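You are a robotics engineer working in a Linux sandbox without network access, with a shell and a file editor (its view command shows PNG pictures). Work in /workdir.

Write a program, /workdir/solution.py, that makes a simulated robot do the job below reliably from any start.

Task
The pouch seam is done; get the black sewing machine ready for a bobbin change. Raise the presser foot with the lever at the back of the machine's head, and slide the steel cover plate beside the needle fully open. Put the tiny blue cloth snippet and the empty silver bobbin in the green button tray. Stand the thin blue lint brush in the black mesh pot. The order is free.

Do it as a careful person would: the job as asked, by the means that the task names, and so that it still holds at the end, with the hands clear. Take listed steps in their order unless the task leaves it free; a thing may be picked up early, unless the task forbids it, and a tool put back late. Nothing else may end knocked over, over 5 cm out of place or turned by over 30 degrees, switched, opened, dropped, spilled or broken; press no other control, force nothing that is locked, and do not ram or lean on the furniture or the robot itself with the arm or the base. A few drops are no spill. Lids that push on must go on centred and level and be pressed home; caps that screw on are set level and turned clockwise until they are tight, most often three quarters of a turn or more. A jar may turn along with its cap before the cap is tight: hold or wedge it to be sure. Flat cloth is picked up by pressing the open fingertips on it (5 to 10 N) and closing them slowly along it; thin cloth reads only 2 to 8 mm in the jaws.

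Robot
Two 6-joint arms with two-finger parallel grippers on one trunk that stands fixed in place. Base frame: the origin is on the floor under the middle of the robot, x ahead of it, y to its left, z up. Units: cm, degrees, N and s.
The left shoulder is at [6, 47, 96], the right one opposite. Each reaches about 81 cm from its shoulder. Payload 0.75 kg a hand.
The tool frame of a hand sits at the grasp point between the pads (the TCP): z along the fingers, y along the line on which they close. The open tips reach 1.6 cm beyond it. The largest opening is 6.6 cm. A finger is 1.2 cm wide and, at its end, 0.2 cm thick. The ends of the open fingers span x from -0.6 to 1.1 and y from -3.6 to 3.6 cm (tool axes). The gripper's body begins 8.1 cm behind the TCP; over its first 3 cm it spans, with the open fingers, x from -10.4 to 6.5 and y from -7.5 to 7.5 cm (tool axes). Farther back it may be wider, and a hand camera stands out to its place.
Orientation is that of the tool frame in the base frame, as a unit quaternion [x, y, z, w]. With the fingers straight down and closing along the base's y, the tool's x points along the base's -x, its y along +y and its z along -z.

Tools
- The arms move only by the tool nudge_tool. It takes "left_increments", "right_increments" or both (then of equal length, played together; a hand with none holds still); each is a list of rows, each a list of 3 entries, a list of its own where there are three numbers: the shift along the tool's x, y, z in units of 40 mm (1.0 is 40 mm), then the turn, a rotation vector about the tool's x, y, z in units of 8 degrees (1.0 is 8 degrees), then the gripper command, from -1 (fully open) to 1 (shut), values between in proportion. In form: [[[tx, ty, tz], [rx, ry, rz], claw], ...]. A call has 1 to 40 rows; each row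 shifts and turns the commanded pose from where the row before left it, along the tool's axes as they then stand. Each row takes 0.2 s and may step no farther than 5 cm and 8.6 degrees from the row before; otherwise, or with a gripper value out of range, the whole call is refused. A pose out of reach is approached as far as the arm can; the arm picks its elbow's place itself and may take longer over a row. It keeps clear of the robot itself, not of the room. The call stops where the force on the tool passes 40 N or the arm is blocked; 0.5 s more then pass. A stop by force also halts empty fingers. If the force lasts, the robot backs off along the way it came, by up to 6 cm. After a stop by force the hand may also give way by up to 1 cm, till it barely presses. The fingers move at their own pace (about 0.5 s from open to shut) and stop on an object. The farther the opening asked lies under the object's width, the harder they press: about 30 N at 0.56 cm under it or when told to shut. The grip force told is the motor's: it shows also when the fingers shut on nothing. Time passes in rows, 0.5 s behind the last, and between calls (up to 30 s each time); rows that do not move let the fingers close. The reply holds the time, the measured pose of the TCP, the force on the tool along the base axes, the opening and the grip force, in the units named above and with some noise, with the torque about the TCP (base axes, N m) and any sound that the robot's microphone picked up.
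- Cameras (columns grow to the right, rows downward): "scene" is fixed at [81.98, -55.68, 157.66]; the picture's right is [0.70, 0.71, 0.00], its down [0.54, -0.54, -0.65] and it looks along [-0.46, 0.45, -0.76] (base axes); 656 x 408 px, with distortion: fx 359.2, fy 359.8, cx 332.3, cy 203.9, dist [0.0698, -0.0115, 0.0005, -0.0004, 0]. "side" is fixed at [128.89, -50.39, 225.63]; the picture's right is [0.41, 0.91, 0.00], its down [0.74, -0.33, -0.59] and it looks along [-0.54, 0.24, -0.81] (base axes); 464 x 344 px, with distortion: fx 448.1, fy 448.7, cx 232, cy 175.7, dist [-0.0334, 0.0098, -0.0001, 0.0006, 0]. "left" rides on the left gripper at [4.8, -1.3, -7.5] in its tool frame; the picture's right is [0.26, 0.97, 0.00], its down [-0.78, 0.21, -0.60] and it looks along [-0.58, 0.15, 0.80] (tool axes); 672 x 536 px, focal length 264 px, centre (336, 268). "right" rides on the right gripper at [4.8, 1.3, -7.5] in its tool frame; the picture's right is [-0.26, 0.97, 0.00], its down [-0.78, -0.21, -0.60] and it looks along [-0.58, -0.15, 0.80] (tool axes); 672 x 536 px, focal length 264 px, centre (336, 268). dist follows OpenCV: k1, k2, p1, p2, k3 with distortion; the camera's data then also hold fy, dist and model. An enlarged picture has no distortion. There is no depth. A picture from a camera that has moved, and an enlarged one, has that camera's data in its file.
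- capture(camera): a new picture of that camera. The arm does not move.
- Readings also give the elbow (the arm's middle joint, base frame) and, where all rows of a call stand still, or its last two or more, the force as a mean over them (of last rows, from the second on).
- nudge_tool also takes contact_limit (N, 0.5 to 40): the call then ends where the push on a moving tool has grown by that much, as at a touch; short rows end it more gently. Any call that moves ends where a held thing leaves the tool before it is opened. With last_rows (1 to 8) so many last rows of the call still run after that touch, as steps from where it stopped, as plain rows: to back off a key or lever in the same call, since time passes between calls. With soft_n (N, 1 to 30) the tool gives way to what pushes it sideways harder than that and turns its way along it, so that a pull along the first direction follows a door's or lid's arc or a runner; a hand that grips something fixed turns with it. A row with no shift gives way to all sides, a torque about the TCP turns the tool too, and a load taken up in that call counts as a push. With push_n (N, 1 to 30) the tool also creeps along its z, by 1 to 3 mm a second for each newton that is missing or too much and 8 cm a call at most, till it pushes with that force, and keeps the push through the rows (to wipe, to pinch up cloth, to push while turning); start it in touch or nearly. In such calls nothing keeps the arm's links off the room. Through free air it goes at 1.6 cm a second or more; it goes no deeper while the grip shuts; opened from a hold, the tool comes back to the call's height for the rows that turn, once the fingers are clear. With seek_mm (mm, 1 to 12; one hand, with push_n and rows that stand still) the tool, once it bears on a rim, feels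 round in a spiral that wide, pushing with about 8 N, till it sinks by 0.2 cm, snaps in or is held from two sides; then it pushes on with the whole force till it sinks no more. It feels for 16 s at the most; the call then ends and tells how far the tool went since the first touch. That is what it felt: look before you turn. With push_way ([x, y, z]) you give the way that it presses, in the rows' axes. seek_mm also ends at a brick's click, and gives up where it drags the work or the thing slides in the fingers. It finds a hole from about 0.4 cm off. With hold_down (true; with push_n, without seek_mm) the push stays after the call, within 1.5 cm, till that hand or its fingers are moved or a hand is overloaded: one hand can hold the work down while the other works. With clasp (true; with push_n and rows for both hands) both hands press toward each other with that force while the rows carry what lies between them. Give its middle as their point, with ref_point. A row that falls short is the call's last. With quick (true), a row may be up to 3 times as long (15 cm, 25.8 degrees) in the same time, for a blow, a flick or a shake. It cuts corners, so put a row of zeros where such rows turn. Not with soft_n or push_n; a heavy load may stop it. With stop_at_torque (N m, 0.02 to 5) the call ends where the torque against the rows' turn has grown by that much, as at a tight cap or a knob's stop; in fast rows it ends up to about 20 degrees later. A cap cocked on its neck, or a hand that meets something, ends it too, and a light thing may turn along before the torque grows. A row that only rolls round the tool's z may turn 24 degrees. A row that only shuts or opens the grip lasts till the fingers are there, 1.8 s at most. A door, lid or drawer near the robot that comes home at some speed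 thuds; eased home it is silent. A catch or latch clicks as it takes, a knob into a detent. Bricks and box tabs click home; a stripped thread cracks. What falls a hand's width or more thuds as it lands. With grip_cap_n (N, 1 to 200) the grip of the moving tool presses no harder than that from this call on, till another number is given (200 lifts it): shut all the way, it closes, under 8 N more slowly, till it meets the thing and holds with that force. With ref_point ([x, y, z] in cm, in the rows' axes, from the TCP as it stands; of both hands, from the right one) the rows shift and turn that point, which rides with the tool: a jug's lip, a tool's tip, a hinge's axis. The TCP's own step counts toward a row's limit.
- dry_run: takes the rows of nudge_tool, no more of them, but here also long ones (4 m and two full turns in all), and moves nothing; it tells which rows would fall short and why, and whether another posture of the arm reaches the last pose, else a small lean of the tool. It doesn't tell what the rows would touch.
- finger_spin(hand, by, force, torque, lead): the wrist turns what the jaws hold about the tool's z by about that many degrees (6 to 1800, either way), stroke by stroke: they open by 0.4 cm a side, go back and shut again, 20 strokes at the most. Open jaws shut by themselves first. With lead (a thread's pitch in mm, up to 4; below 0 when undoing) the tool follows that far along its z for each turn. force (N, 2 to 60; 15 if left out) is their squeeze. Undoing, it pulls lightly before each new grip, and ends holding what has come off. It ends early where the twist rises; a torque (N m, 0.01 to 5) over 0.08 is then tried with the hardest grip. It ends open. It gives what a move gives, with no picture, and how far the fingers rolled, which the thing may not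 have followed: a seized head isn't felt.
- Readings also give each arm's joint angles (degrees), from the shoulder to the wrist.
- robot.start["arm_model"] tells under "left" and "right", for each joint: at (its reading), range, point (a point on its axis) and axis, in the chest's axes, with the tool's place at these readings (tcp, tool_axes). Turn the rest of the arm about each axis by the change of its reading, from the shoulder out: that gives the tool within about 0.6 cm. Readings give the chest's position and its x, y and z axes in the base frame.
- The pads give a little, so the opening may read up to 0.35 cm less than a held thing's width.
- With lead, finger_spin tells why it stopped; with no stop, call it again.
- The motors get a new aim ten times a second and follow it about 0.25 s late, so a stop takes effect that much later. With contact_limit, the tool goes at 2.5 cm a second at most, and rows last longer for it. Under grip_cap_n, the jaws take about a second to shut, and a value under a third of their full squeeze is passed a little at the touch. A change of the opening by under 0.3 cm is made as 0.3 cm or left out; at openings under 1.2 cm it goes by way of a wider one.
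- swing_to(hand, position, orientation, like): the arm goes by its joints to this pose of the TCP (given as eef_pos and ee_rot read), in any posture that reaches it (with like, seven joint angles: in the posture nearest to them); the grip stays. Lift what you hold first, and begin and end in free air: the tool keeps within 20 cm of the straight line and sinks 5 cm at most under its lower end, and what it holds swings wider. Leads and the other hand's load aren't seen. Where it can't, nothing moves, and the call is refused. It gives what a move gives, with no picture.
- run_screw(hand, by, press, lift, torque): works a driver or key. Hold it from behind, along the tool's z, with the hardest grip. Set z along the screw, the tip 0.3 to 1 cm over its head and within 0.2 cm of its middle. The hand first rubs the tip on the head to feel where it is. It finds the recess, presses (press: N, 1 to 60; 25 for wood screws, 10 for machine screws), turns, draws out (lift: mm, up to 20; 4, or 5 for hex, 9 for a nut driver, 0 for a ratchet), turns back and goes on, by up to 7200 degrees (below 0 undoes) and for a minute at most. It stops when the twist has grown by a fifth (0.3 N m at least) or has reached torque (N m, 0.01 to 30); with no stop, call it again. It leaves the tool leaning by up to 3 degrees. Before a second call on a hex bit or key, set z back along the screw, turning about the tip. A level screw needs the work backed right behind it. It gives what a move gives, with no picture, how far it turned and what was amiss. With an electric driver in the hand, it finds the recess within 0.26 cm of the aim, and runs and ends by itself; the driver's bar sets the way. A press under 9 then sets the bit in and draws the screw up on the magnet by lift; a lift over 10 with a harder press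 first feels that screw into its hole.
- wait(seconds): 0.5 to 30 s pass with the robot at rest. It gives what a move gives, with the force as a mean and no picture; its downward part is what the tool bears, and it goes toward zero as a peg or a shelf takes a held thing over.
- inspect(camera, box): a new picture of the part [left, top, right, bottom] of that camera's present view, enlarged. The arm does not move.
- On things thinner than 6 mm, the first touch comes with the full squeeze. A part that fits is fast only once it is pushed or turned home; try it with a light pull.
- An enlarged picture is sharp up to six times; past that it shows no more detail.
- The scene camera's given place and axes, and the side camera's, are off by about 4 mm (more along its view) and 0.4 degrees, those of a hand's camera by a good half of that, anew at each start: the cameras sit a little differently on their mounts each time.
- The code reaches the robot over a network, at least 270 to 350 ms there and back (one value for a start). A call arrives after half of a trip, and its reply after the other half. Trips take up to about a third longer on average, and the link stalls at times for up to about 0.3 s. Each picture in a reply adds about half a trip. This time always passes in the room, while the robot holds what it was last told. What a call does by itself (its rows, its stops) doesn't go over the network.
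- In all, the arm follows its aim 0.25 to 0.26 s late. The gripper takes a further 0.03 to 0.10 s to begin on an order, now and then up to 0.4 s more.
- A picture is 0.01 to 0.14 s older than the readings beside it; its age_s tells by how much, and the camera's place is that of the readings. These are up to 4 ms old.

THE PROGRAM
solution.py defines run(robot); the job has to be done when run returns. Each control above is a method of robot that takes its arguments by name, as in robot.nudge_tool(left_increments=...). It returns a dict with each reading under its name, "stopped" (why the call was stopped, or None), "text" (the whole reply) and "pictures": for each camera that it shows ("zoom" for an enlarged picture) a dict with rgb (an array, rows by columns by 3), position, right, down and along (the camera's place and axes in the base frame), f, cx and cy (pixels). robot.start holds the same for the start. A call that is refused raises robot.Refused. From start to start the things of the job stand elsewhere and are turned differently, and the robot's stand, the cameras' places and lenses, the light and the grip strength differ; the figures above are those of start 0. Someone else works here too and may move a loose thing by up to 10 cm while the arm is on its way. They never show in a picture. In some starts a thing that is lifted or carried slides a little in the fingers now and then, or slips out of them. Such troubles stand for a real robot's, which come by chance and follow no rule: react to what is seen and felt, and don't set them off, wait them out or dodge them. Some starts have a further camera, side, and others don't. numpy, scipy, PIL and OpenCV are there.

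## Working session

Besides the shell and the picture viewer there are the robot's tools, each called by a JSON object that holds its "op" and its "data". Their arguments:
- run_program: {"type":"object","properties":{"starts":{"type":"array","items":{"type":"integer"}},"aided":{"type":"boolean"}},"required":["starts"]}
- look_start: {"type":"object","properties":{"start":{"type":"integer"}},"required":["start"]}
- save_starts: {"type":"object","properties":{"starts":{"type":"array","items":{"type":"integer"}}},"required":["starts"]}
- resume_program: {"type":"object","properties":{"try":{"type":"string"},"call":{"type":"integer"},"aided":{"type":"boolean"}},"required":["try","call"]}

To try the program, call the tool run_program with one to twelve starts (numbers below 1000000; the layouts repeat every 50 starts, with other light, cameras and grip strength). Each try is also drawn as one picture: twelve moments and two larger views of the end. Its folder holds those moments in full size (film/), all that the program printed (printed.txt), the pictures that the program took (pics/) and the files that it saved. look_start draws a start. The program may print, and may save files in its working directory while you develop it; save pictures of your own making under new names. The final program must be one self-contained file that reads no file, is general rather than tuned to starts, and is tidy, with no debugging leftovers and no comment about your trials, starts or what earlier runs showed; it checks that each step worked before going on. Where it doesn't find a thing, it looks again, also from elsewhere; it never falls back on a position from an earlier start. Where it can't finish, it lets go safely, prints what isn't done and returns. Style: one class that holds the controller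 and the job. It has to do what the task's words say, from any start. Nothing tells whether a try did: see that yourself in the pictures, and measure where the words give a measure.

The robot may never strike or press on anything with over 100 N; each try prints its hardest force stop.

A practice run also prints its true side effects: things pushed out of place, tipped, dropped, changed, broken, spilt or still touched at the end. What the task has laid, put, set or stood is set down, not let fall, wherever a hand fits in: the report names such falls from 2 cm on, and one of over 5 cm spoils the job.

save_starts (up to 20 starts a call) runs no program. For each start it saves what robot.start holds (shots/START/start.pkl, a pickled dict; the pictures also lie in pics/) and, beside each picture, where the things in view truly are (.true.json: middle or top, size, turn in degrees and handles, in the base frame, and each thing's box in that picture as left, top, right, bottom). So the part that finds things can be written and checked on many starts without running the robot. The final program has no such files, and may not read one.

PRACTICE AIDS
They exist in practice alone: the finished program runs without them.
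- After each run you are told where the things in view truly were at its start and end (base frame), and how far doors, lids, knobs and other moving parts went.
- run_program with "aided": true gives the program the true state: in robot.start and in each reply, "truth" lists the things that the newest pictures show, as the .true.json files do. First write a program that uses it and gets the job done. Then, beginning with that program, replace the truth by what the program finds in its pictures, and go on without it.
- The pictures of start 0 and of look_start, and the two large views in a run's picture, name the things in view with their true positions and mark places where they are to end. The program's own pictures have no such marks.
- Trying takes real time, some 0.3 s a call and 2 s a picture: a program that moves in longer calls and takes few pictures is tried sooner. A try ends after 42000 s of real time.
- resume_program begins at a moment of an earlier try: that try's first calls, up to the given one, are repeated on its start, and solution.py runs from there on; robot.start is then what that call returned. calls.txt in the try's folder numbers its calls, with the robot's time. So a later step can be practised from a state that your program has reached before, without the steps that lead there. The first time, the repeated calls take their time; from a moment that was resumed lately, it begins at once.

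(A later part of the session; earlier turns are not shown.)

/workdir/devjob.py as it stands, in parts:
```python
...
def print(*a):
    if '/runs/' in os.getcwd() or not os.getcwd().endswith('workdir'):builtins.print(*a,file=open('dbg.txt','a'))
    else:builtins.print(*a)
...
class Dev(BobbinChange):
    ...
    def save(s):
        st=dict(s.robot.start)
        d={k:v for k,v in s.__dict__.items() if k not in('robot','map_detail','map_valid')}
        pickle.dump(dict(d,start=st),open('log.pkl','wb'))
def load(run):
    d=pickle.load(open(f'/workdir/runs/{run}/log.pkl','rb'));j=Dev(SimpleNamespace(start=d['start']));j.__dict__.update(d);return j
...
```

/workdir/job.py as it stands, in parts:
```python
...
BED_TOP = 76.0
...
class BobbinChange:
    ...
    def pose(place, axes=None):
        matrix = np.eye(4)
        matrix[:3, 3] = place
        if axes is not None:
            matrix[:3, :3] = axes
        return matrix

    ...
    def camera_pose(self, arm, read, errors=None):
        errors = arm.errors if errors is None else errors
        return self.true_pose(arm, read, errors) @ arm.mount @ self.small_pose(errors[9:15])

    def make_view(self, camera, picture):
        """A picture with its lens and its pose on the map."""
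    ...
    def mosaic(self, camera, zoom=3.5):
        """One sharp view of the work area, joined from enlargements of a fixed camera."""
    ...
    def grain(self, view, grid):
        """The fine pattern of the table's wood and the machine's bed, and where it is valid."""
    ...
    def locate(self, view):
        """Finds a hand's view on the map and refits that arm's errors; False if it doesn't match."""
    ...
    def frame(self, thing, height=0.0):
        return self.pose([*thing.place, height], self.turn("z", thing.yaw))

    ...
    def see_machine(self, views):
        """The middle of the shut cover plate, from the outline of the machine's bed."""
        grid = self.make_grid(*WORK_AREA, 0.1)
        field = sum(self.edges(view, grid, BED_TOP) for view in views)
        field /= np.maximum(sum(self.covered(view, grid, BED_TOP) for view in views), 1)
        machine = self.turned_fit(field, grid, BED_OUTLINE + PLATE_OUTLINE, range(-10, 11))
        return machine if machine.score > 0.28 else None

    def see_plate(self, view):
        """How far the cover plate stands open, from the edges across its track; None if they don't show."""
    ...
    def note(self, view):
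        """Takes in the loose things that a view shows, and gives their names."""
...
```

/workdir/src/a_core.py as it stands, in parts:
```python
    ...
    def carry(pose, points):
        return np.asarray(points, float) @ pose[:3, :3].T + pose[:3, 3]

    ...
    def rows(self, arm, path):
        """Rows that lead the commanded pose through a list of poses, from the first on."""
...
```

View /workdir/v/b.png

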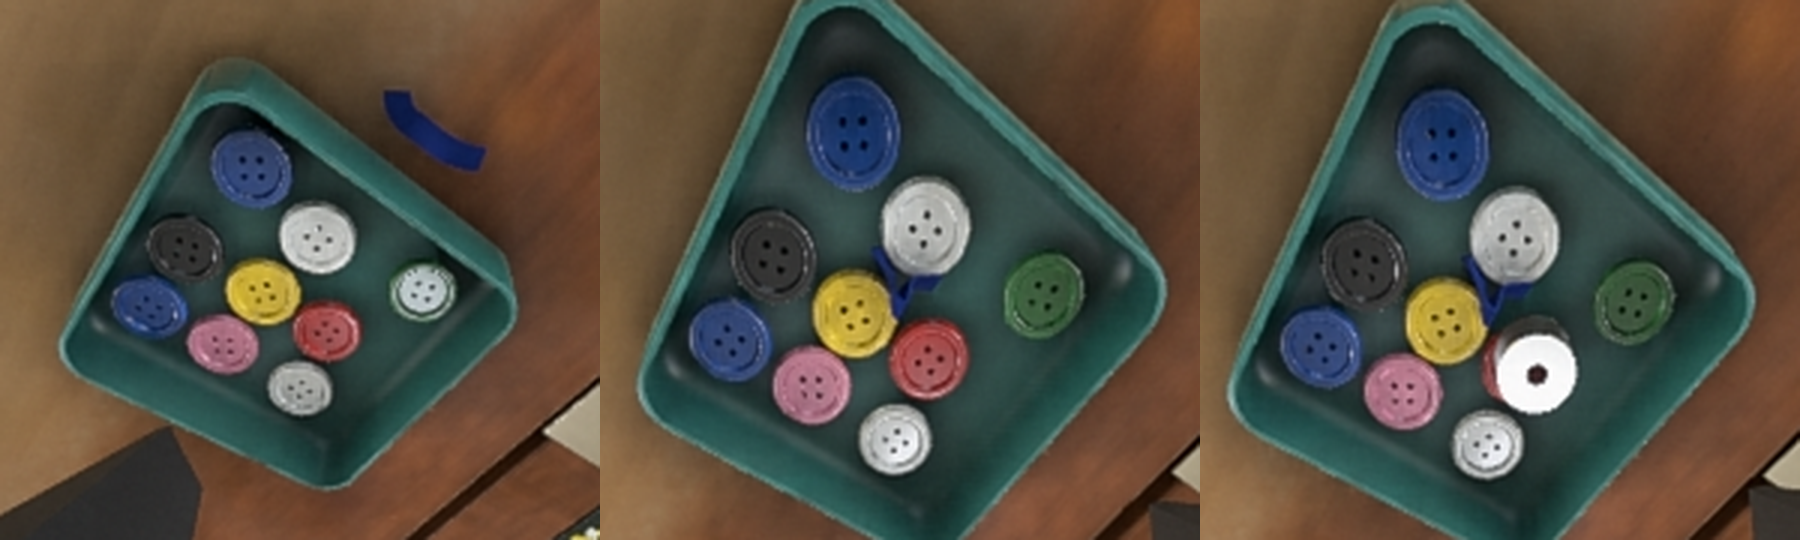

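```bash
cd /workdir/runs/033_start21; python - <<'P'
from PIL import Image, ImageDraw
names=['125_left','147_left','171_left','193_left']
im=Image.new('RGB',(672*2,536*2))
for i,n in enumerate(names):
    p=Image.open(f'pics/{n}.png').convert('RGB');ImageDraw.Draw(p).text((4,4),n,fill='yellow');im.paste(p,(i%2*672,i//2*536))
im.save('/workdir/v/a.png')
P
ls film; cat /workdir/devsol.py; cat /workdir/devjob.py | head -80
```

```text
00_0s.png
01_31s.png
02_59s.png
03_91s.png
04_121s.png
05_158s.png
06_211s.png
07_261s.png
08_326s.png
09_409s.png
10_511s.png
11_611s.png
import sys
sys.path.insert(0,'/workdir')
from devjob import *
def run(robot):
    j=Dev(robot)
    try:
        j.work()
    finally:
        j.save()
import sys,pickle,time,copy
from job import *
import builtins,os
def print(*a):
    if '/runs/' in os.getcwd() or not os.getcwd().endswith('workdir'):builtins.print(*a,file=open('dbg.txt','a'))
    else:builtins.print(*a)
np.set_printoptions(precision=2,suppress=True,linewidth=200)
class Tap:
    def __init__(s,robot,j):s._r=robot;s._j=j
    def __getattr__(s,n):
        f=getattr(s._r,n)
        if n not in('capture','inspect'):return f
        def g(**k):
            r=f(**k);s._j.truth=r.get('truth');return r
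        return g
class Dev(BobbinChange):
    def __init__(s,robot):
        s.log=[];s.moves=[];s.tag='';s.truth=None;super().__init__(Tap(robot,s))
    def shoot(s,camera,box=None):
        v=super().shoot(camera,box);v.tag=s.tag;v.truth=s.truth;v.held=s.held and s.held.name;v.reading={k:x for k,x in s.reading.items() if k not in('pictures','text','truth')}
        if s.tag!='tile':s.log.append(v)
        return v
    def mosaic(s,*a,**k):
        t=s.tag;s.tag='tile';v=super().mosaic(*a,**k);s.tag=t;v.tag='mosaic';v.truth=s.truth;v.held=None;v.reading={k:x for k,x in s.reading.items() if k not in('pictures','text','truth')};s.log.append(v);return v
    def align_finely(s,*a):
        c,sh=super().align_finely(*a);s.share=sh;return c,sh
    def locate(s,v):
        t=time.time();arm=s.arms[v.camera];a=s.true_pose(arm,v.read);ok=super().locate(v);b=s.true_pose(arm,v.read)
        if not ok or (len(arm.fixes)>5 and np.linalg.norm(b[:3,3]-a[:3,3])>.25):print('  locate',v.camera,len(arm.fixes),ok,round(s.share,2),'moved',b[:3,3]-a[:3,3],round(np.degrees(Rotation.from_matrix(a[:3,:3].T@b[:3,:3]).magnitude()),2))
        return ok
    def send(s,arm,rows,**k):
        slim=lambda:{k:x for k,x in s.reading.items() if k not in('pictures','text','truth','arm_model')}
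        r0=slim();ok=super().send(arm,rows,**k);s.moves.append((arm.name,rows,k,r0,slim(),s.tag))
        if not ok:print('  STOP',s.reading['stopped'][:150])
        return ok
    def say(s,arm,t=''):
        l=s.reading;h=arm.name;print(t,'t',l['clock'],'p',s.where(arm)[:3,3],'F',l[h+'_force'],'w',l[h+'_gripper_width'],l[h+'_finger_force'],'q',np.delete(np.round(l[h+'_joint angles']),2),l.get('sound',''))
    def debug(s,*a):
        print(*[np.round(x,2) if isinstance(x,(float,np.floating)) else x for x in a])
    def zoom_at(s,camera,P,z):
        v=s.plain_view(camera);u=s.project(v,np.array(P,float));size=np.array(v.rgb.shape[1::-1]);t=size/z
        c=np.clip(u-t/2,0,size-t);return s.shoot(camera,[*c,*(c+t)])
    def save(s):
        st=dict(s.robot.start)
        d={k:v for k,v in s.__dict__.items() if k not in('robot','map_detail','map_valid')}
        pickle.dump(dict(d,start=st),open('log.pkl','wb'))
def load(run):
    d=pickle.load(open(f'/workdir/runs/{run}/log.pkl','rb'));j=Dev(SimpleNamespace(start=d['start']));j.__dict__.update(d);return j
class Resumed:
    def __init__(s,robot,start):s._r=robot;s.start=start
    def __getattr__(s,n):return getattr(s._r,n)
def resume(run,robot):
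    j=load(run);j.robot=Tap(Resumed(robot,j.robot.start),j);j.reading=robot.start
    m=next(v for v in j.log if v.tag=='mosaic');j.map_detail,j.map_valid=j.grain(m,j.grid)
    j.log=[];j.moves=[];j.tray_spots=[];j.pot_filled=False;j.things={'machine':j.things['machine']};j.note(m)
    return j
def true(j,name):
    return [(t['centre'],t.get('lies_open')) for t in j.truth or [] if t['name']==name]
```

View /workdir/v/a.png

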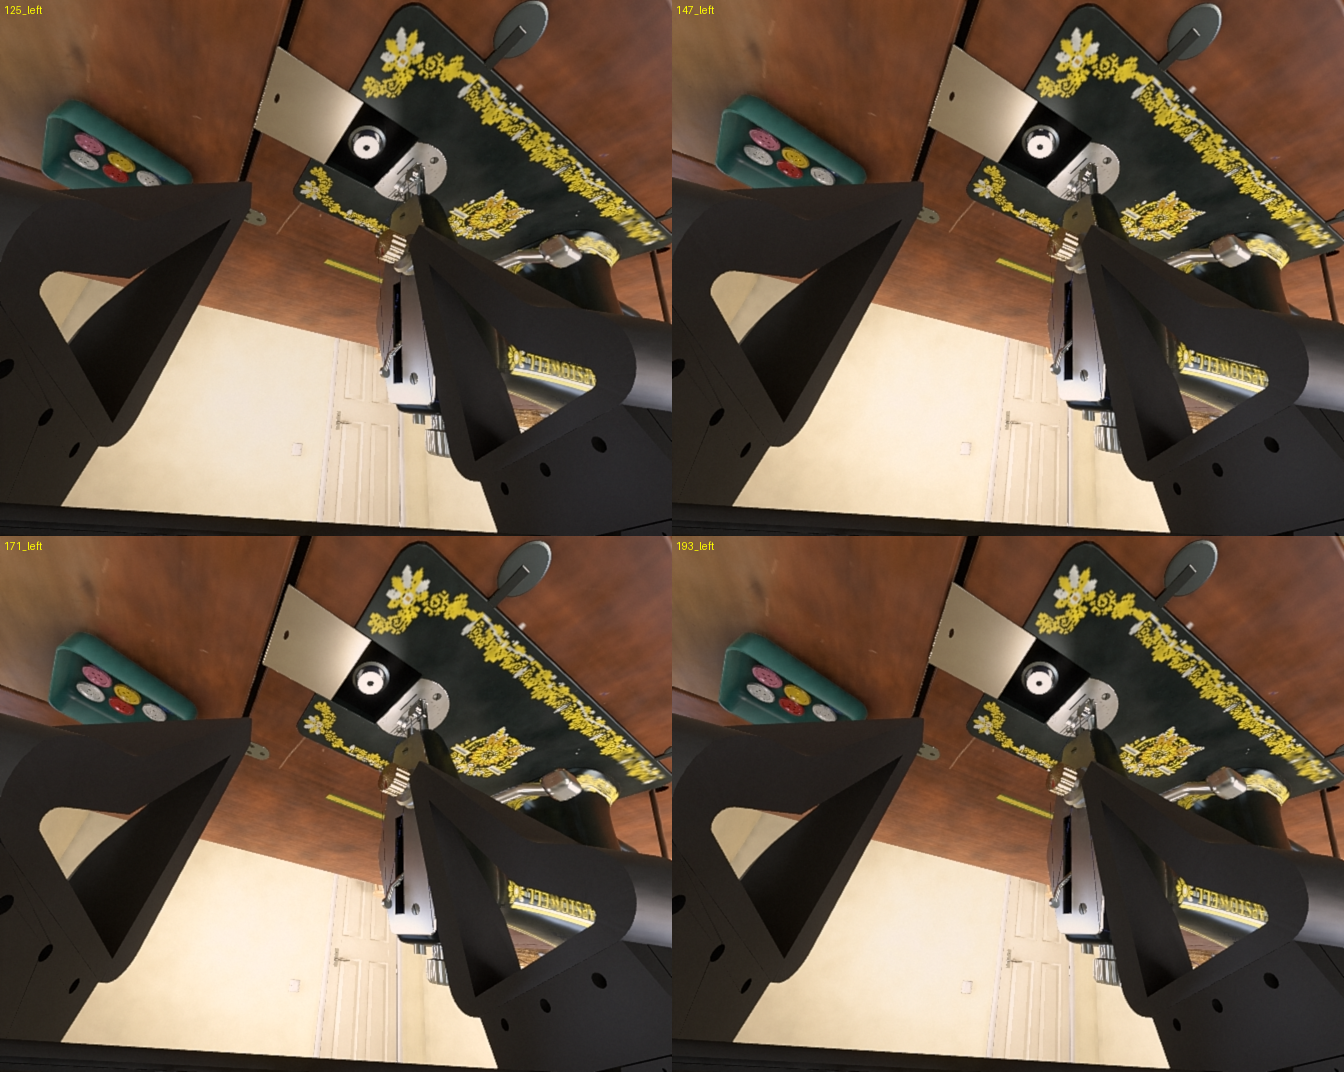

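{"op": "save_starts", "data": {"starts": [20,21,22,23,24,25]}}

```text
shots/20: start.pkl, pics/000_scene.true.json, pics/000_right.true.json, pics/000_left.true.json, pics/000_side.true.json
shots/21: start.pkl, pics/000_scene.true.json, pics/000_right.true.json, pics/000_left.true.json, pics/000_side.true.json
shots/22: start.pkl, pics/000_scene.true.json, pics/000_right.true.json, pics/000_left.true.json, pics/000_side.true.json
shots/23: start.pkl, pics/000_scene.true.json, pics/000_right.true.json, pics/000_left.true.json, pics/000_side.true.json
shots/24: start.pkl, pics/000_scene.true.json, pics/000_right.true.json, pics/000_left.true.json, pics/000_side.true.json
shots/25: start.pkl, pics/000_scene.true.json, pics/000_right.true.json, pics/000_left.true.json, pics/000_side.true.json
```

```bash
cd /workdir; cat > rp.py <<'P'
"""offline replay of the pictures of an unaided run"""
import sys,glob,json,pickle,re,os
from PIL import Image
from job import *
np.set_printoptions(precision=2,suppress=True,linewidth=200)
def pic(f):
    d=json.load(open(f[:-4]+'.json'));d['rgb']=np.array(Image.open(f).convert('RGB'));return d
class R(BobbinChange):
    def debug(s,*a):pass
    def say(s,*a):pass
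def replay(run,upto=999):
    st=int(run.split('start')[1])
    start=pickle.load(open(f'shots/{st}/start.pkl','rb'))
    fs=[f for f in sorted(glob.glob(f'runs/{run}/pics/*.png')) if not os.path.basename(f).startswith('000')]
    zs=iter([f for f in fs if 'zoom' in f])
    rob=SimpleNamespace(start=start,inspect=lambda **k:{'pictures':{'zoom':pic(next(zs))}})
    j=R(rob);m=j.mosaic('scene');j.map_detail,j.map_valid=j.grain(m,j.grid)
    hs=[f for f in fs if 'zoom' not in f];views=[m]
    for f in hs[:14]:
        v=j.make_view(f[:-4].split('_')[-1],pic(f));j.locate(v);views.append(v)
    for v in views[1:]:v.pose=j.camera_pose(j.arms[v.camera],v.read)
    j.things['machine']=j.see_machine(views);j.note(m);j.m=m
    return j,hs[14:]
P
cat > t36.py <<'P'
from rp import *
out=[]
for run in sys.argv[1:]:
    j,hs=replay(run);print(run,j.things['machine'])
    for f in hs:
        if 'left' not in f:continue
        v=j.make_view('left',pic(f));ok=j.locate(v);print(f,ok,j.see_plate(v),v.pose[:3,3]);out.append((j.things['machine'],v,f))
pickle.dump(out,open('v/plates.pkl','wb'))
P
python t36.py 033_start2{0,1,2,3,4,5}
```

```text
033_start20 namespace(place=array([45.2, 10.9]), yaw=0, score=np.float32(0.47533667))
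runs/033_start20/pics/110_left.png True 4.15 [32.82  3.93 94.97]
runs/033_start20/pics/129_left.png True 4.95 [32.68  3.69 95.39]
runs/033_start20/pics/151_left.png True 5.0 [32.54  3.84 95.04]
033_start21 namespace(place=array([45.5, 10.5]), yaw=0, score=np.float32(0.47205335))
runs/033_start21/pics/125_left.png True 4.95 [33.35  3.64 94.77]
runs/033_start21/pics/147_left.png True 4.95 [33.32  3.55 95.02]
runs/033_start21/pics/171_left.png True 4.75 [33.35  3.39 95.2 ]
runs/033_start21/pics/193_left.png True 5.0 [33.23  3.7  95.28]
033_start22 namespace(place=array([39.7, 21. ]), yaw=0, score=np.float32(0.5382181))
runs/033_start22/pics/110_left.png True 5.25 [36.54  9.49 97.05]
033_start23 namespace(place=array([40.1, 15. ]), yaw=0, score=np.float32(0.52489334))
runs/033_start23/pics/111_left.png True 4.8500000000000005 [31.    3.69 94.59]
runs/033_start23/pics/130_left.png True 5.1000000000000005 [31.15  3.61 94.61]
033_start24 namespace(place=array([39.8, 19.8]), yaw=0, score=np.float32(0.4947384))
runs/033_start24/pics/108_left.png True 5.0 [36.89  8.13 96.98]
033_start25 namespace(place=array([45.2, 19.6]), yaw=0, score=np.float32(0.465838))
runs/033_start25/pics/115_left.png True 4.95 [36.06  7.72 94.95]
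runs/033_start25/pics/133_left.png True 5.1000000000000005 [36.12  7.63 95.06]
```

```bash
cd /workdir; cat > t37.py <<'P'
from rp import *
import matplotlib; matplotlib.use('Agg'); import matplotlib.pyplot as plt
out=pickle.load(open('v/plates.pkl','rb'))
j=R.__new__(R)
fig,ax=plt.subplots(len(out),2,figsize=(18,1.3*len(out)))
for a,(m,view,f) in zip(ax,out):
    cell=.05
    across, along = np.linspace(-3.5, 3.5, 71), np.arange(4.0, -9.5, -cell)
    track = j.carry(j.frame(m), [[x, y, BED_TOP] for x in across for y in along])
    c=j.colours(view, track).reshape(len(across), len(along), 3)
    a[0].imshow(np.clip(np.exp(c)-4,0,255).astype(np.uint8),aspect='auto');a[0].set_ylabel(f[14:16]+' '+f[22:25])
    across=np.linspace(-2.7,2.7,19)
    track = j.carry(j.frame(m), [[x, y, BED_TOP] for x in across for y in along])
    colours = cv2.GaussianBlur(j.colours(view, track).reshape(len(across), len(along), 3), (7, 1), 1.2)
    steps = np.quantile(np.linalg.norm(np.gradient(colours, axis=1), axis=2), 0.35, axis=0)
    edge = steps / (steps + 0.06);length=127
    sc,seam,gap=max((edge[[seam, seam + gap, seam + gap + length]].sum() - 2 * edge[seam + gap:][8:length - 8].max(), seam,gap) for seam in range(9, 24) for gap in range(110))
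    a[1].plot(edge);[a[1].axvline(x,c='r') for x in(seam,seam+gap,seam+gap+length)];a[1].set_title(f'{gap*cell:.2f} {sc:.2f}',y=.6)
plt.tight_layout();plt.savefig('v/a.png',dpi=80)
P
python t37.py
```

```text
Traceback (most recent call last):
  File "/workdir/t37.py", line 2, in <module>
    import matplotlib; matplotlib.use('Agg'); import matplotlib.pyplot as plt
    ^^^^^^^^^^^^^^^^^
ModuleNotFoundError: No module named 'matplotlib'
```

```bash
cd /workdir; cat > t37.py <<'P'
from rp import *
out=pickle.load(open('v/plates.pkl','rb'))
j=R.__new__(R);rows=[]
for (m,view,f) in out:
    cell=.05
    across, along = np.linspace(-3.5, 3.5, 71), np.arange(4.0, -9.5, -cell)
    track = j.carry(j.frame(m), [[x, y, BED_TOP] for x in across for y in along])
    c=j.colours(view, track).reshape(len(across), len(along), 3)
    im=cv2.resize(np.clip(np.exp(c)-4,0,255).astype(np.uint8),(810,90))
    across=np.linspace(-2.7,2.7,19)
    track = j.carry(j.frame(m), [[x, y, BED_TOP] for x in across for y in along])
    colours = cv2.GaussianBlur(j.colours(view, track).reshape(len(across), len(along), 3), (7, 1), 1.2)
    steps = np.quantile(np.linalg.norm(np.gradient(colours, axis=1), axis=2), 0.35, axis=0)
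    edge = steps / (steps + 0.06);length=127
    sc,seam,gap=max((edge[[seam, seam + gap, seam + gap + length]].sum() - 2 * edge[seam + gap:][8:length - 8].max(), seam,gap) for seam in range(9, 24) for gap in range(110))
    pl=np.full((90,810,3),255,np.uint8)
    cv2.polylines(pl,[np.c_[np.arange(len(edge))*3+1,88-edge*86].astype(np.int32)],False,(0,0,0))
    for x in(seam,seam+gap,seam+gap+length):
        cv2.line(pl,(3*x+1,0),(3*x+1,90),(255,0,0));cv2.line(im,(3*x+1,0),(3*x+1,12),(255,0,0))
    cv2.putText(pl,f'{f[14:16]} {f[22:25]} {gap*cell:.2f} {sc:.2f} {seam} {seam+gap}',(420,20),0,.5,(0,0,255))
    rows.append(np.hstack([im,pl]))
Image.fromarray(np.vstack(rows)).save('v/a.png')
P
python t37.py
```

```text
(no output)
```

View /workdir/v/a.png

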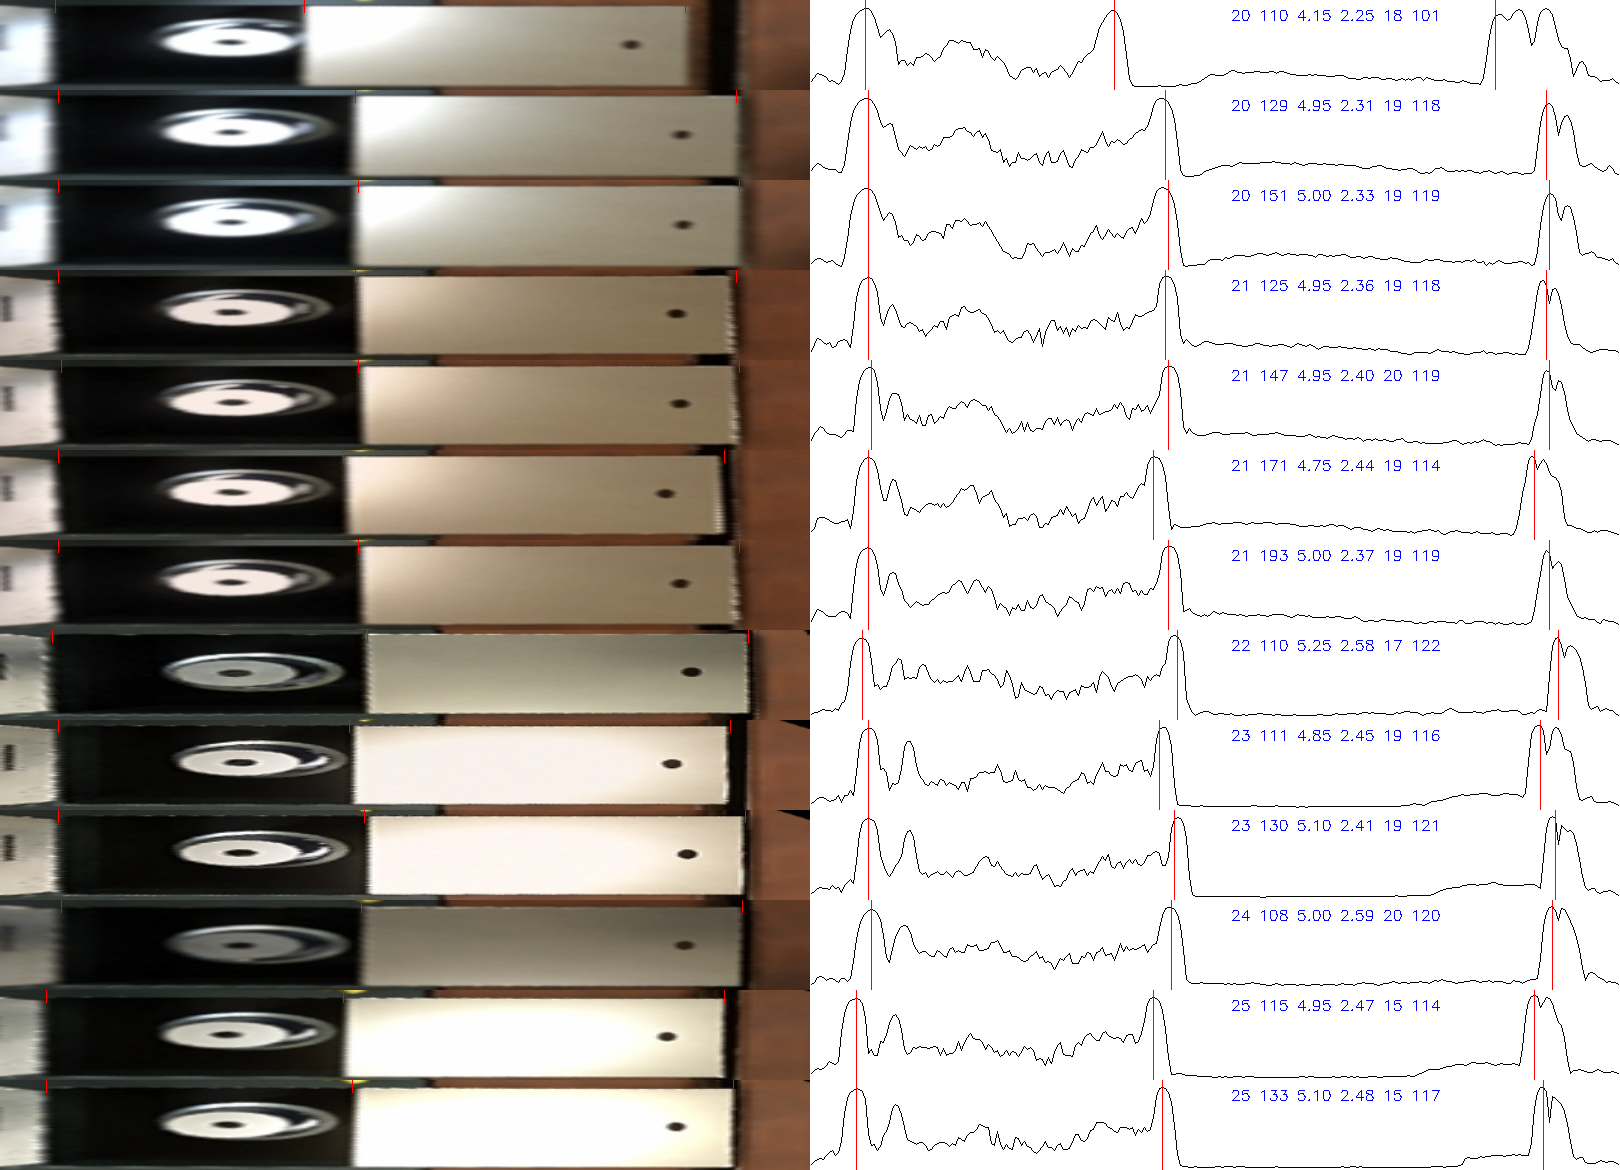

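```bash
cd /workdir; cp final.py final_v1.py; cp devsol.py solution.py
cat > t38.py <<'P'
from devjob import *
import glob
out=[]
for d in sorted(glob.glob('runs/0[23]*_start*')):
    if not os.path.exists(d+'/log.pkl'):continue
    try:L=pickle.load(open(d+'/log.pkl','rb'))
    except Exception as e:continue
    if 'machine' not in L['things']:continue
    j=Dev.__new__(Dev);j.things=L['things']
    for v in L['log']:
        if v.camera!='left' or not getattr(v,'truth',None):continue
        t=[x for x in v.truth if x['name']=='slide plate']
        if not t:continue
        if not out:builtins.print(t)
        m=j.things['machine']
        if np.linalg.norm(v.pose[:2,3]-m.place)>22:continue
        tr=t[0].get('slid_to',t[0].get('value'))
        v2=SimpleNamespace(camera=v.camera,rgb=v.rgb,lens=v.lens,pose=v.pose,read=v.read)
        if v.reading['clock']>150:out.append((m,v2,d,t[0]))
pickle.dump(out,open('v/plates2.pkl','wb'));builtins.print(len(out))
P
python t38.py
```

```text
[{'name': 'slide plate', 'centre': [40.0, 15.6, 75.9], 'handles': [[39.9, 13.4, 76.0]], 'moves': 'slides', 'axis': [0.0, -1.0, 0.0], 'now': 0.0, 'shut_open': [0.0, 5.2]}]
[{'name': 'slide plate', 'centre': [40.0, 15.6, 75.9], 'handles': [[39.9, 13.4, 76.0]], 'moves': 'slides', 'axis': [0.0, -1.0, 0.0], 'now': 0.0, 'shut_open': [0.0, 5.2]}]
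[{'name': 'slide plate', 'centre': [40.0, 15.6, 75.9], 'handles': [[39.9, 13.4, 76.0]], 'moves': 'slides', 'axis': [0.0, -1.0, 0.0], 'now': 0.0, 'shut_open': [0.0, 5.2]}]
[{'name': 'slide plate', 'centre': [40.0, 15.6, 75.9], 'handles': [[39.9, 13.4, 76.0]], 'moves': 'slides', 'axis': [0.0, -1.0, 0.0], 'now': 0.0, 'shut_open': [0.0, 5.2]}]
[{'name': 'slide plate', 'centre': [40.0, 15.6, 75.9], 'handles': [[39.9, 13.4, 76.0]], 'moves': 'slides', 'axis': [0.0, -1.0, 0.0], 'now': 0.0, 'shut_open': [0.0, 5.2]}]
[{'name': 'slide plate', 'centre': [40.0, 15.6, 75.9], 'handles': [[39.9, 13.4, 76.0]], 'moves': 'slides', 'axis': [0.0, -1.0, 0.0], 'now': 0.0, 'shut_open': [0.0, 5.2]}]
[{'name': 'slide plate', 'centre': [40.0, 15.6, 75.9], 'handles': [[39.9, 13.4, 76.0]], 'moves': 'slides', 'axis': [0.0, -1.0, 0.0], 'now': 0.0, 'shut_open': [0.0, 5.2]}]
[{'name': 'slide plate', 'centre': [40.0, 10.5, 75.9], 'handles': [[39.9, 8.2, 76.0]], 'moves': 'slides', 'axis': [0.0, -1.0, 0.0], 'now': 5.17, 'shut_open': [0.0, 5.2]}]
46
```

{"op": "run_program", "data": {"starts": [23,73], "aided": true}}

```text
start 23: the program ran to its end; ended at 593 s after 312 calls; force stops 2, the hardest at 40 N; side effects: none; picture: runs/035_start23/film.png
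truly, at the start (base frame, cm): presser foot lever middle [34.9, 20.3, 83.9], turned to -0.0 degrees (shut 0.0, open 80.0); slide plate middle [40.0, 15.6, 75.9], slid to 0.0 (shut 0.0, open 5.2); cloth snippet middle [37.2, -2.9, 76.0], its own corners [[37.8, -3.7, 75.8], [37.5, -1.6, 75.8], [36.7, -1.5, 76.0], [36.8, -4.0, 76.2]], 100% lying open; button tray middle [42.8, -4.2, 77.1], turned 90.0 degrees; empty bobbin middle [53.2, -22.0, 76.4], turned 89.0 degrees; lint brush middle [34.9, -14.7, 76.2], turned -75.0 degrees; pen pot middle [56.3, -33.5, 80.7], turned -18.0 degrees; foot pressure screw middle [38.2, 20.4, 95.6], turned to 0.0 degrees (shut -180.0, open 180.0); thread take-up lever middle [40.0, 18.7, 92.0], slid to -0.0 (shut -3.5, open 1.2); thread tension dial middle [38.1, 17.8, 86.1], turned to 0.0 degrees (shut -120.0, open 120.0); needle bar middle [39.6, 20.1, 86.5], slid to 0.77 (shut -0.3, open 2.9); presser foot middle [38.4, 20.0, 81.6], slid to -0.0 (shut 0.0, open 1.0); navy thread spool middle [40.0, 41.8, 96.8], turned 90.0 degrees; button middle [40.1, -7.1, 76.4], turned -53.0 degrees; button middle [40.8, -4.6, 76.4], turned -16.0 degrees; button middle [43.3, -7.4, 76.4], turned -164.0 degrees
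truly, at the end (base frame, cm): presser foot lever middle [33.0, 20.3, 88.2], turned to 80.0 degrees (shut 0.0, open 80.0); slide plate middle [40.0, 10.4, 75.9], slid to 5.2 (shut 0.0, open 5.2); cloth snippet middle [42.8, -3.0, 76.8], its own corners [[43.3, -2.8, 76.7], [42.7, -2.3, 76.6], [41.9, -2.7, 76.6], [43.1, -3.9, 76.6]], 81% lying open; button tray middle [44.2, -2.8, 77.1], turned 89.0 degrees; empty bobbin middle [44.1, -0.7, 77.1], turned 178.0 degrees; lint brush middle [56.1, -33.6, 83.7], turned 96.0 degrees; pen pot middle [56.3, -33.5, 80.7], turned -18.0 degrees; hand crank middle [40.0, 59.8, 95.6], turned to -0.0 degrees (shut 0.0, open 360.0); bobbin winder lever middle [36.9, 46.2, 95.4], turned to 0.0 degrees (shut 0.0, open 50.0); pink thread spool middle [29.5, 83.0, 77.9], turned 90.0 degrees; hand wheel middle [40.0, 51.9, 90.3], turned to -0.0 degrees (shut 0.0, open 360.0); pink bobbin middle [28.3, -25.0, 76.4], turned 90.0 degrees; black thread spool middle [27.9, 92.4, 77.9], turned 90.0 degrees; winder spindle middle [41.2, 45.8, 95.0], turned to 0.0 degrees (shut 0.0, open 360.0); white thread spool middle [32.2, 89.4, 77.9], turned 90.0 degrees; navy thread spool middle [40.0, 41.8, 96.8], turned 90.0 degrees
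truly, parts that move: presser foot lever turns from 0 (shut) to 80 (open) degrees: -0 at the start, -0 to 80 on the way, 80 at the end; slide plate slides from 0 (shut) to 52 (open) mm: 0 at the start, 0 to 52 on the way, 52 at the end; foot pressure screw turns from -180 (shut) to 180 (open) degrees: 0 at the start, 0 to 0 on the way, 0 at the end; thread take-up lever slides from -35 (shut) to 12 (open) mm: -0 at the start, -0 to -0 on the way, -0 at the end; thread tension dial turns from -120 (shut) to 120 (open) degrees: 0 at the start, 0 to 0 on the way, 0 at the end; needle bar slides from -3 (shut) to 29 (open) mm: 7.7 at the start, 7.7 to 7.7 on the way, 7.7 at the end; presser foot slides from 0 (shut) to 10 (open) mm: -0 at the start, -0 to 8.3 on the way, 8.3 at the end; table leaf turns from 0 (shut) to 119 (open) degrees: -0 at the start, -0 to -0 on the way, -0 at the end
All done.

start 73: the program ran to its end; ended at 1259 s after 633 calls; force stops 13, the hardest at 51 N; side effects: none; picture: runs/035_start73/film.png
truly, at the start (base frame, cm): presser foot lever middle [34.9, 20.3, 83.9], turned to -0.0 degrees (shut 0.0, open 80.0); slide plate middle [40.0, 15.6, 75.9], slid to 0.0 (shut 0.0, open 5.2); cloth snippet middle [37.2, -2.9, 76.0], its own corners [[37.8, -3.7, 75.8], [37.5, -1.6, 75.8], [36.7, -1.5, 76.0], [36.8, -4.0, 76.2]], 100% lying open; button tray middle [42.8, -4.2, 77.1], turned 90.0 degrees; empty bobbin middle [53.2, -22.0, 76.4], turned 89.0 degrees; lint brush middle [34.9, -14.7, 76.2], turned -75.0 degrees; pen pot middle [56.3, -33.5, 80.7], turned -18.0 degrees; foot pressure screw middle [38.2, 20.4, 95.6], turned to 0.0 degrees (shut -180.0, open 180.0); thread take-up lever middle [40.0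, 18.7, 92.0], slid to -0.0 (shut -3.5, open 1.2); needle bar middle [39.6, 20.1, 86.5], slid to 0.77 (shut -0.3, open 2.9); thread tension dial middle [38.1, 17.8, 86.1], turned to 0.0 degrees (shut -120.0, open 120.0); navy thread spool middle [40.0, 41.8, 96.8], turned 90.0 degrees; presser foot middle [38.4, 20.0, 81.6], slid to -0.0 (shut 0.0, open 1.0); bobbin winder lever middle [36.9, 46.2, 95.4], turned to 0.0 degrees (shut 0.0, open 50.0); winder spindle middle [41.2, 45.8, 95.0], turned to 0.0 degrees (shut 0.0, open 360.0); pink bobbin middle [28.3, -25.0, 76.4], turned 90.0 degrees
truly, at the end (base frame, cm): presser foot lever middle [33.0, 20.3, 88.2], turned to 80.0 degrees (shut 0.0, open 80.0); slide plate middle [40.0, 10.4, 75.9], slid to 5.2 (shut 0.0, open 5.2); cloth snippet middle [43.9, -3.2, 76.7], its own corners [[44.3, -2.9, 76.7], [43.8, -2.5, 76.4], [43.0, -2.9, 76.2], [44.1, -4.0, 76.6]], 81% lying open; button tray middle [44.4, -3.3, 77.1], turned 88.0 degrees; empty bobbin middle [44.5, -1.1, 77.1], turned -178.0 degrees; lint brush middle [56.9, -34.2, 83.7], turned 82.0 degrees; pen pot middle [56.3, -33.5, 80.7], turned -18.0 degrees; hand crank middle [40.0, 59.8, 95.6], turned to -0.0 degrees (shut 0.0, open 360.0); hand wheel middle [40.0, 51.9, 90.3], turned to -0.0 degrees (shut 0.0, open 360.0); black thread spool middle [27.9, 92.4, 77.9], turned 90.0 degrees; pink bobbin middle [28.3, -25.0, 76.4], turned 90.0 degrees; winder spindle middle [41.2, 45.8, 95.0], turned to 0.0 degrees (shut 0.0, open 360.0); white thread spool middle [32.2, 89.4, 77.9], turned 90.0 degrees; navy thread spool middle [40.0, 41.8, 96.8], turned 90.0 degrees
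truly, parts that move: presser foot lever turns from 0 (shut) to 80 (open) degrees: -0 at the start, -0 to 80 on the way, 80 at the end; slide plate slides from 0 (shut) to 52 (open) mm: 0 at the start, 0 to 52 on the way, 52 at the end; foot pressure screw turns from -180 (shut) to 180 (open) degrees: 0 at the start, 0 to 0 on the way, 0 at the end; thread take-up lever slides from -35 (shut) to 12 (open) mm: -0 at the start, -0 to -0 on the way, -0 at the end; needle bar slides from -3 (shut) to 29 (open) mm: 7.7 at the start, 7.7 to 7.7 on the way, 7.7 at the end; thread tension dial turns from -120 (shut) to 120 (open) degrees: 0 at the start, -2.8 to 0 on the way, -2.8 at the end; presser foot slides from 0 (shut) to 10 (open) mm: -0 at the start, -0 to 8.3 on the way, 8.3 at the end; bobbin winder lever turns from 0 (shut) to 50 (open) degrees: 0 at the start, 0 to 0 on the way, 0 at the end
All done.
```

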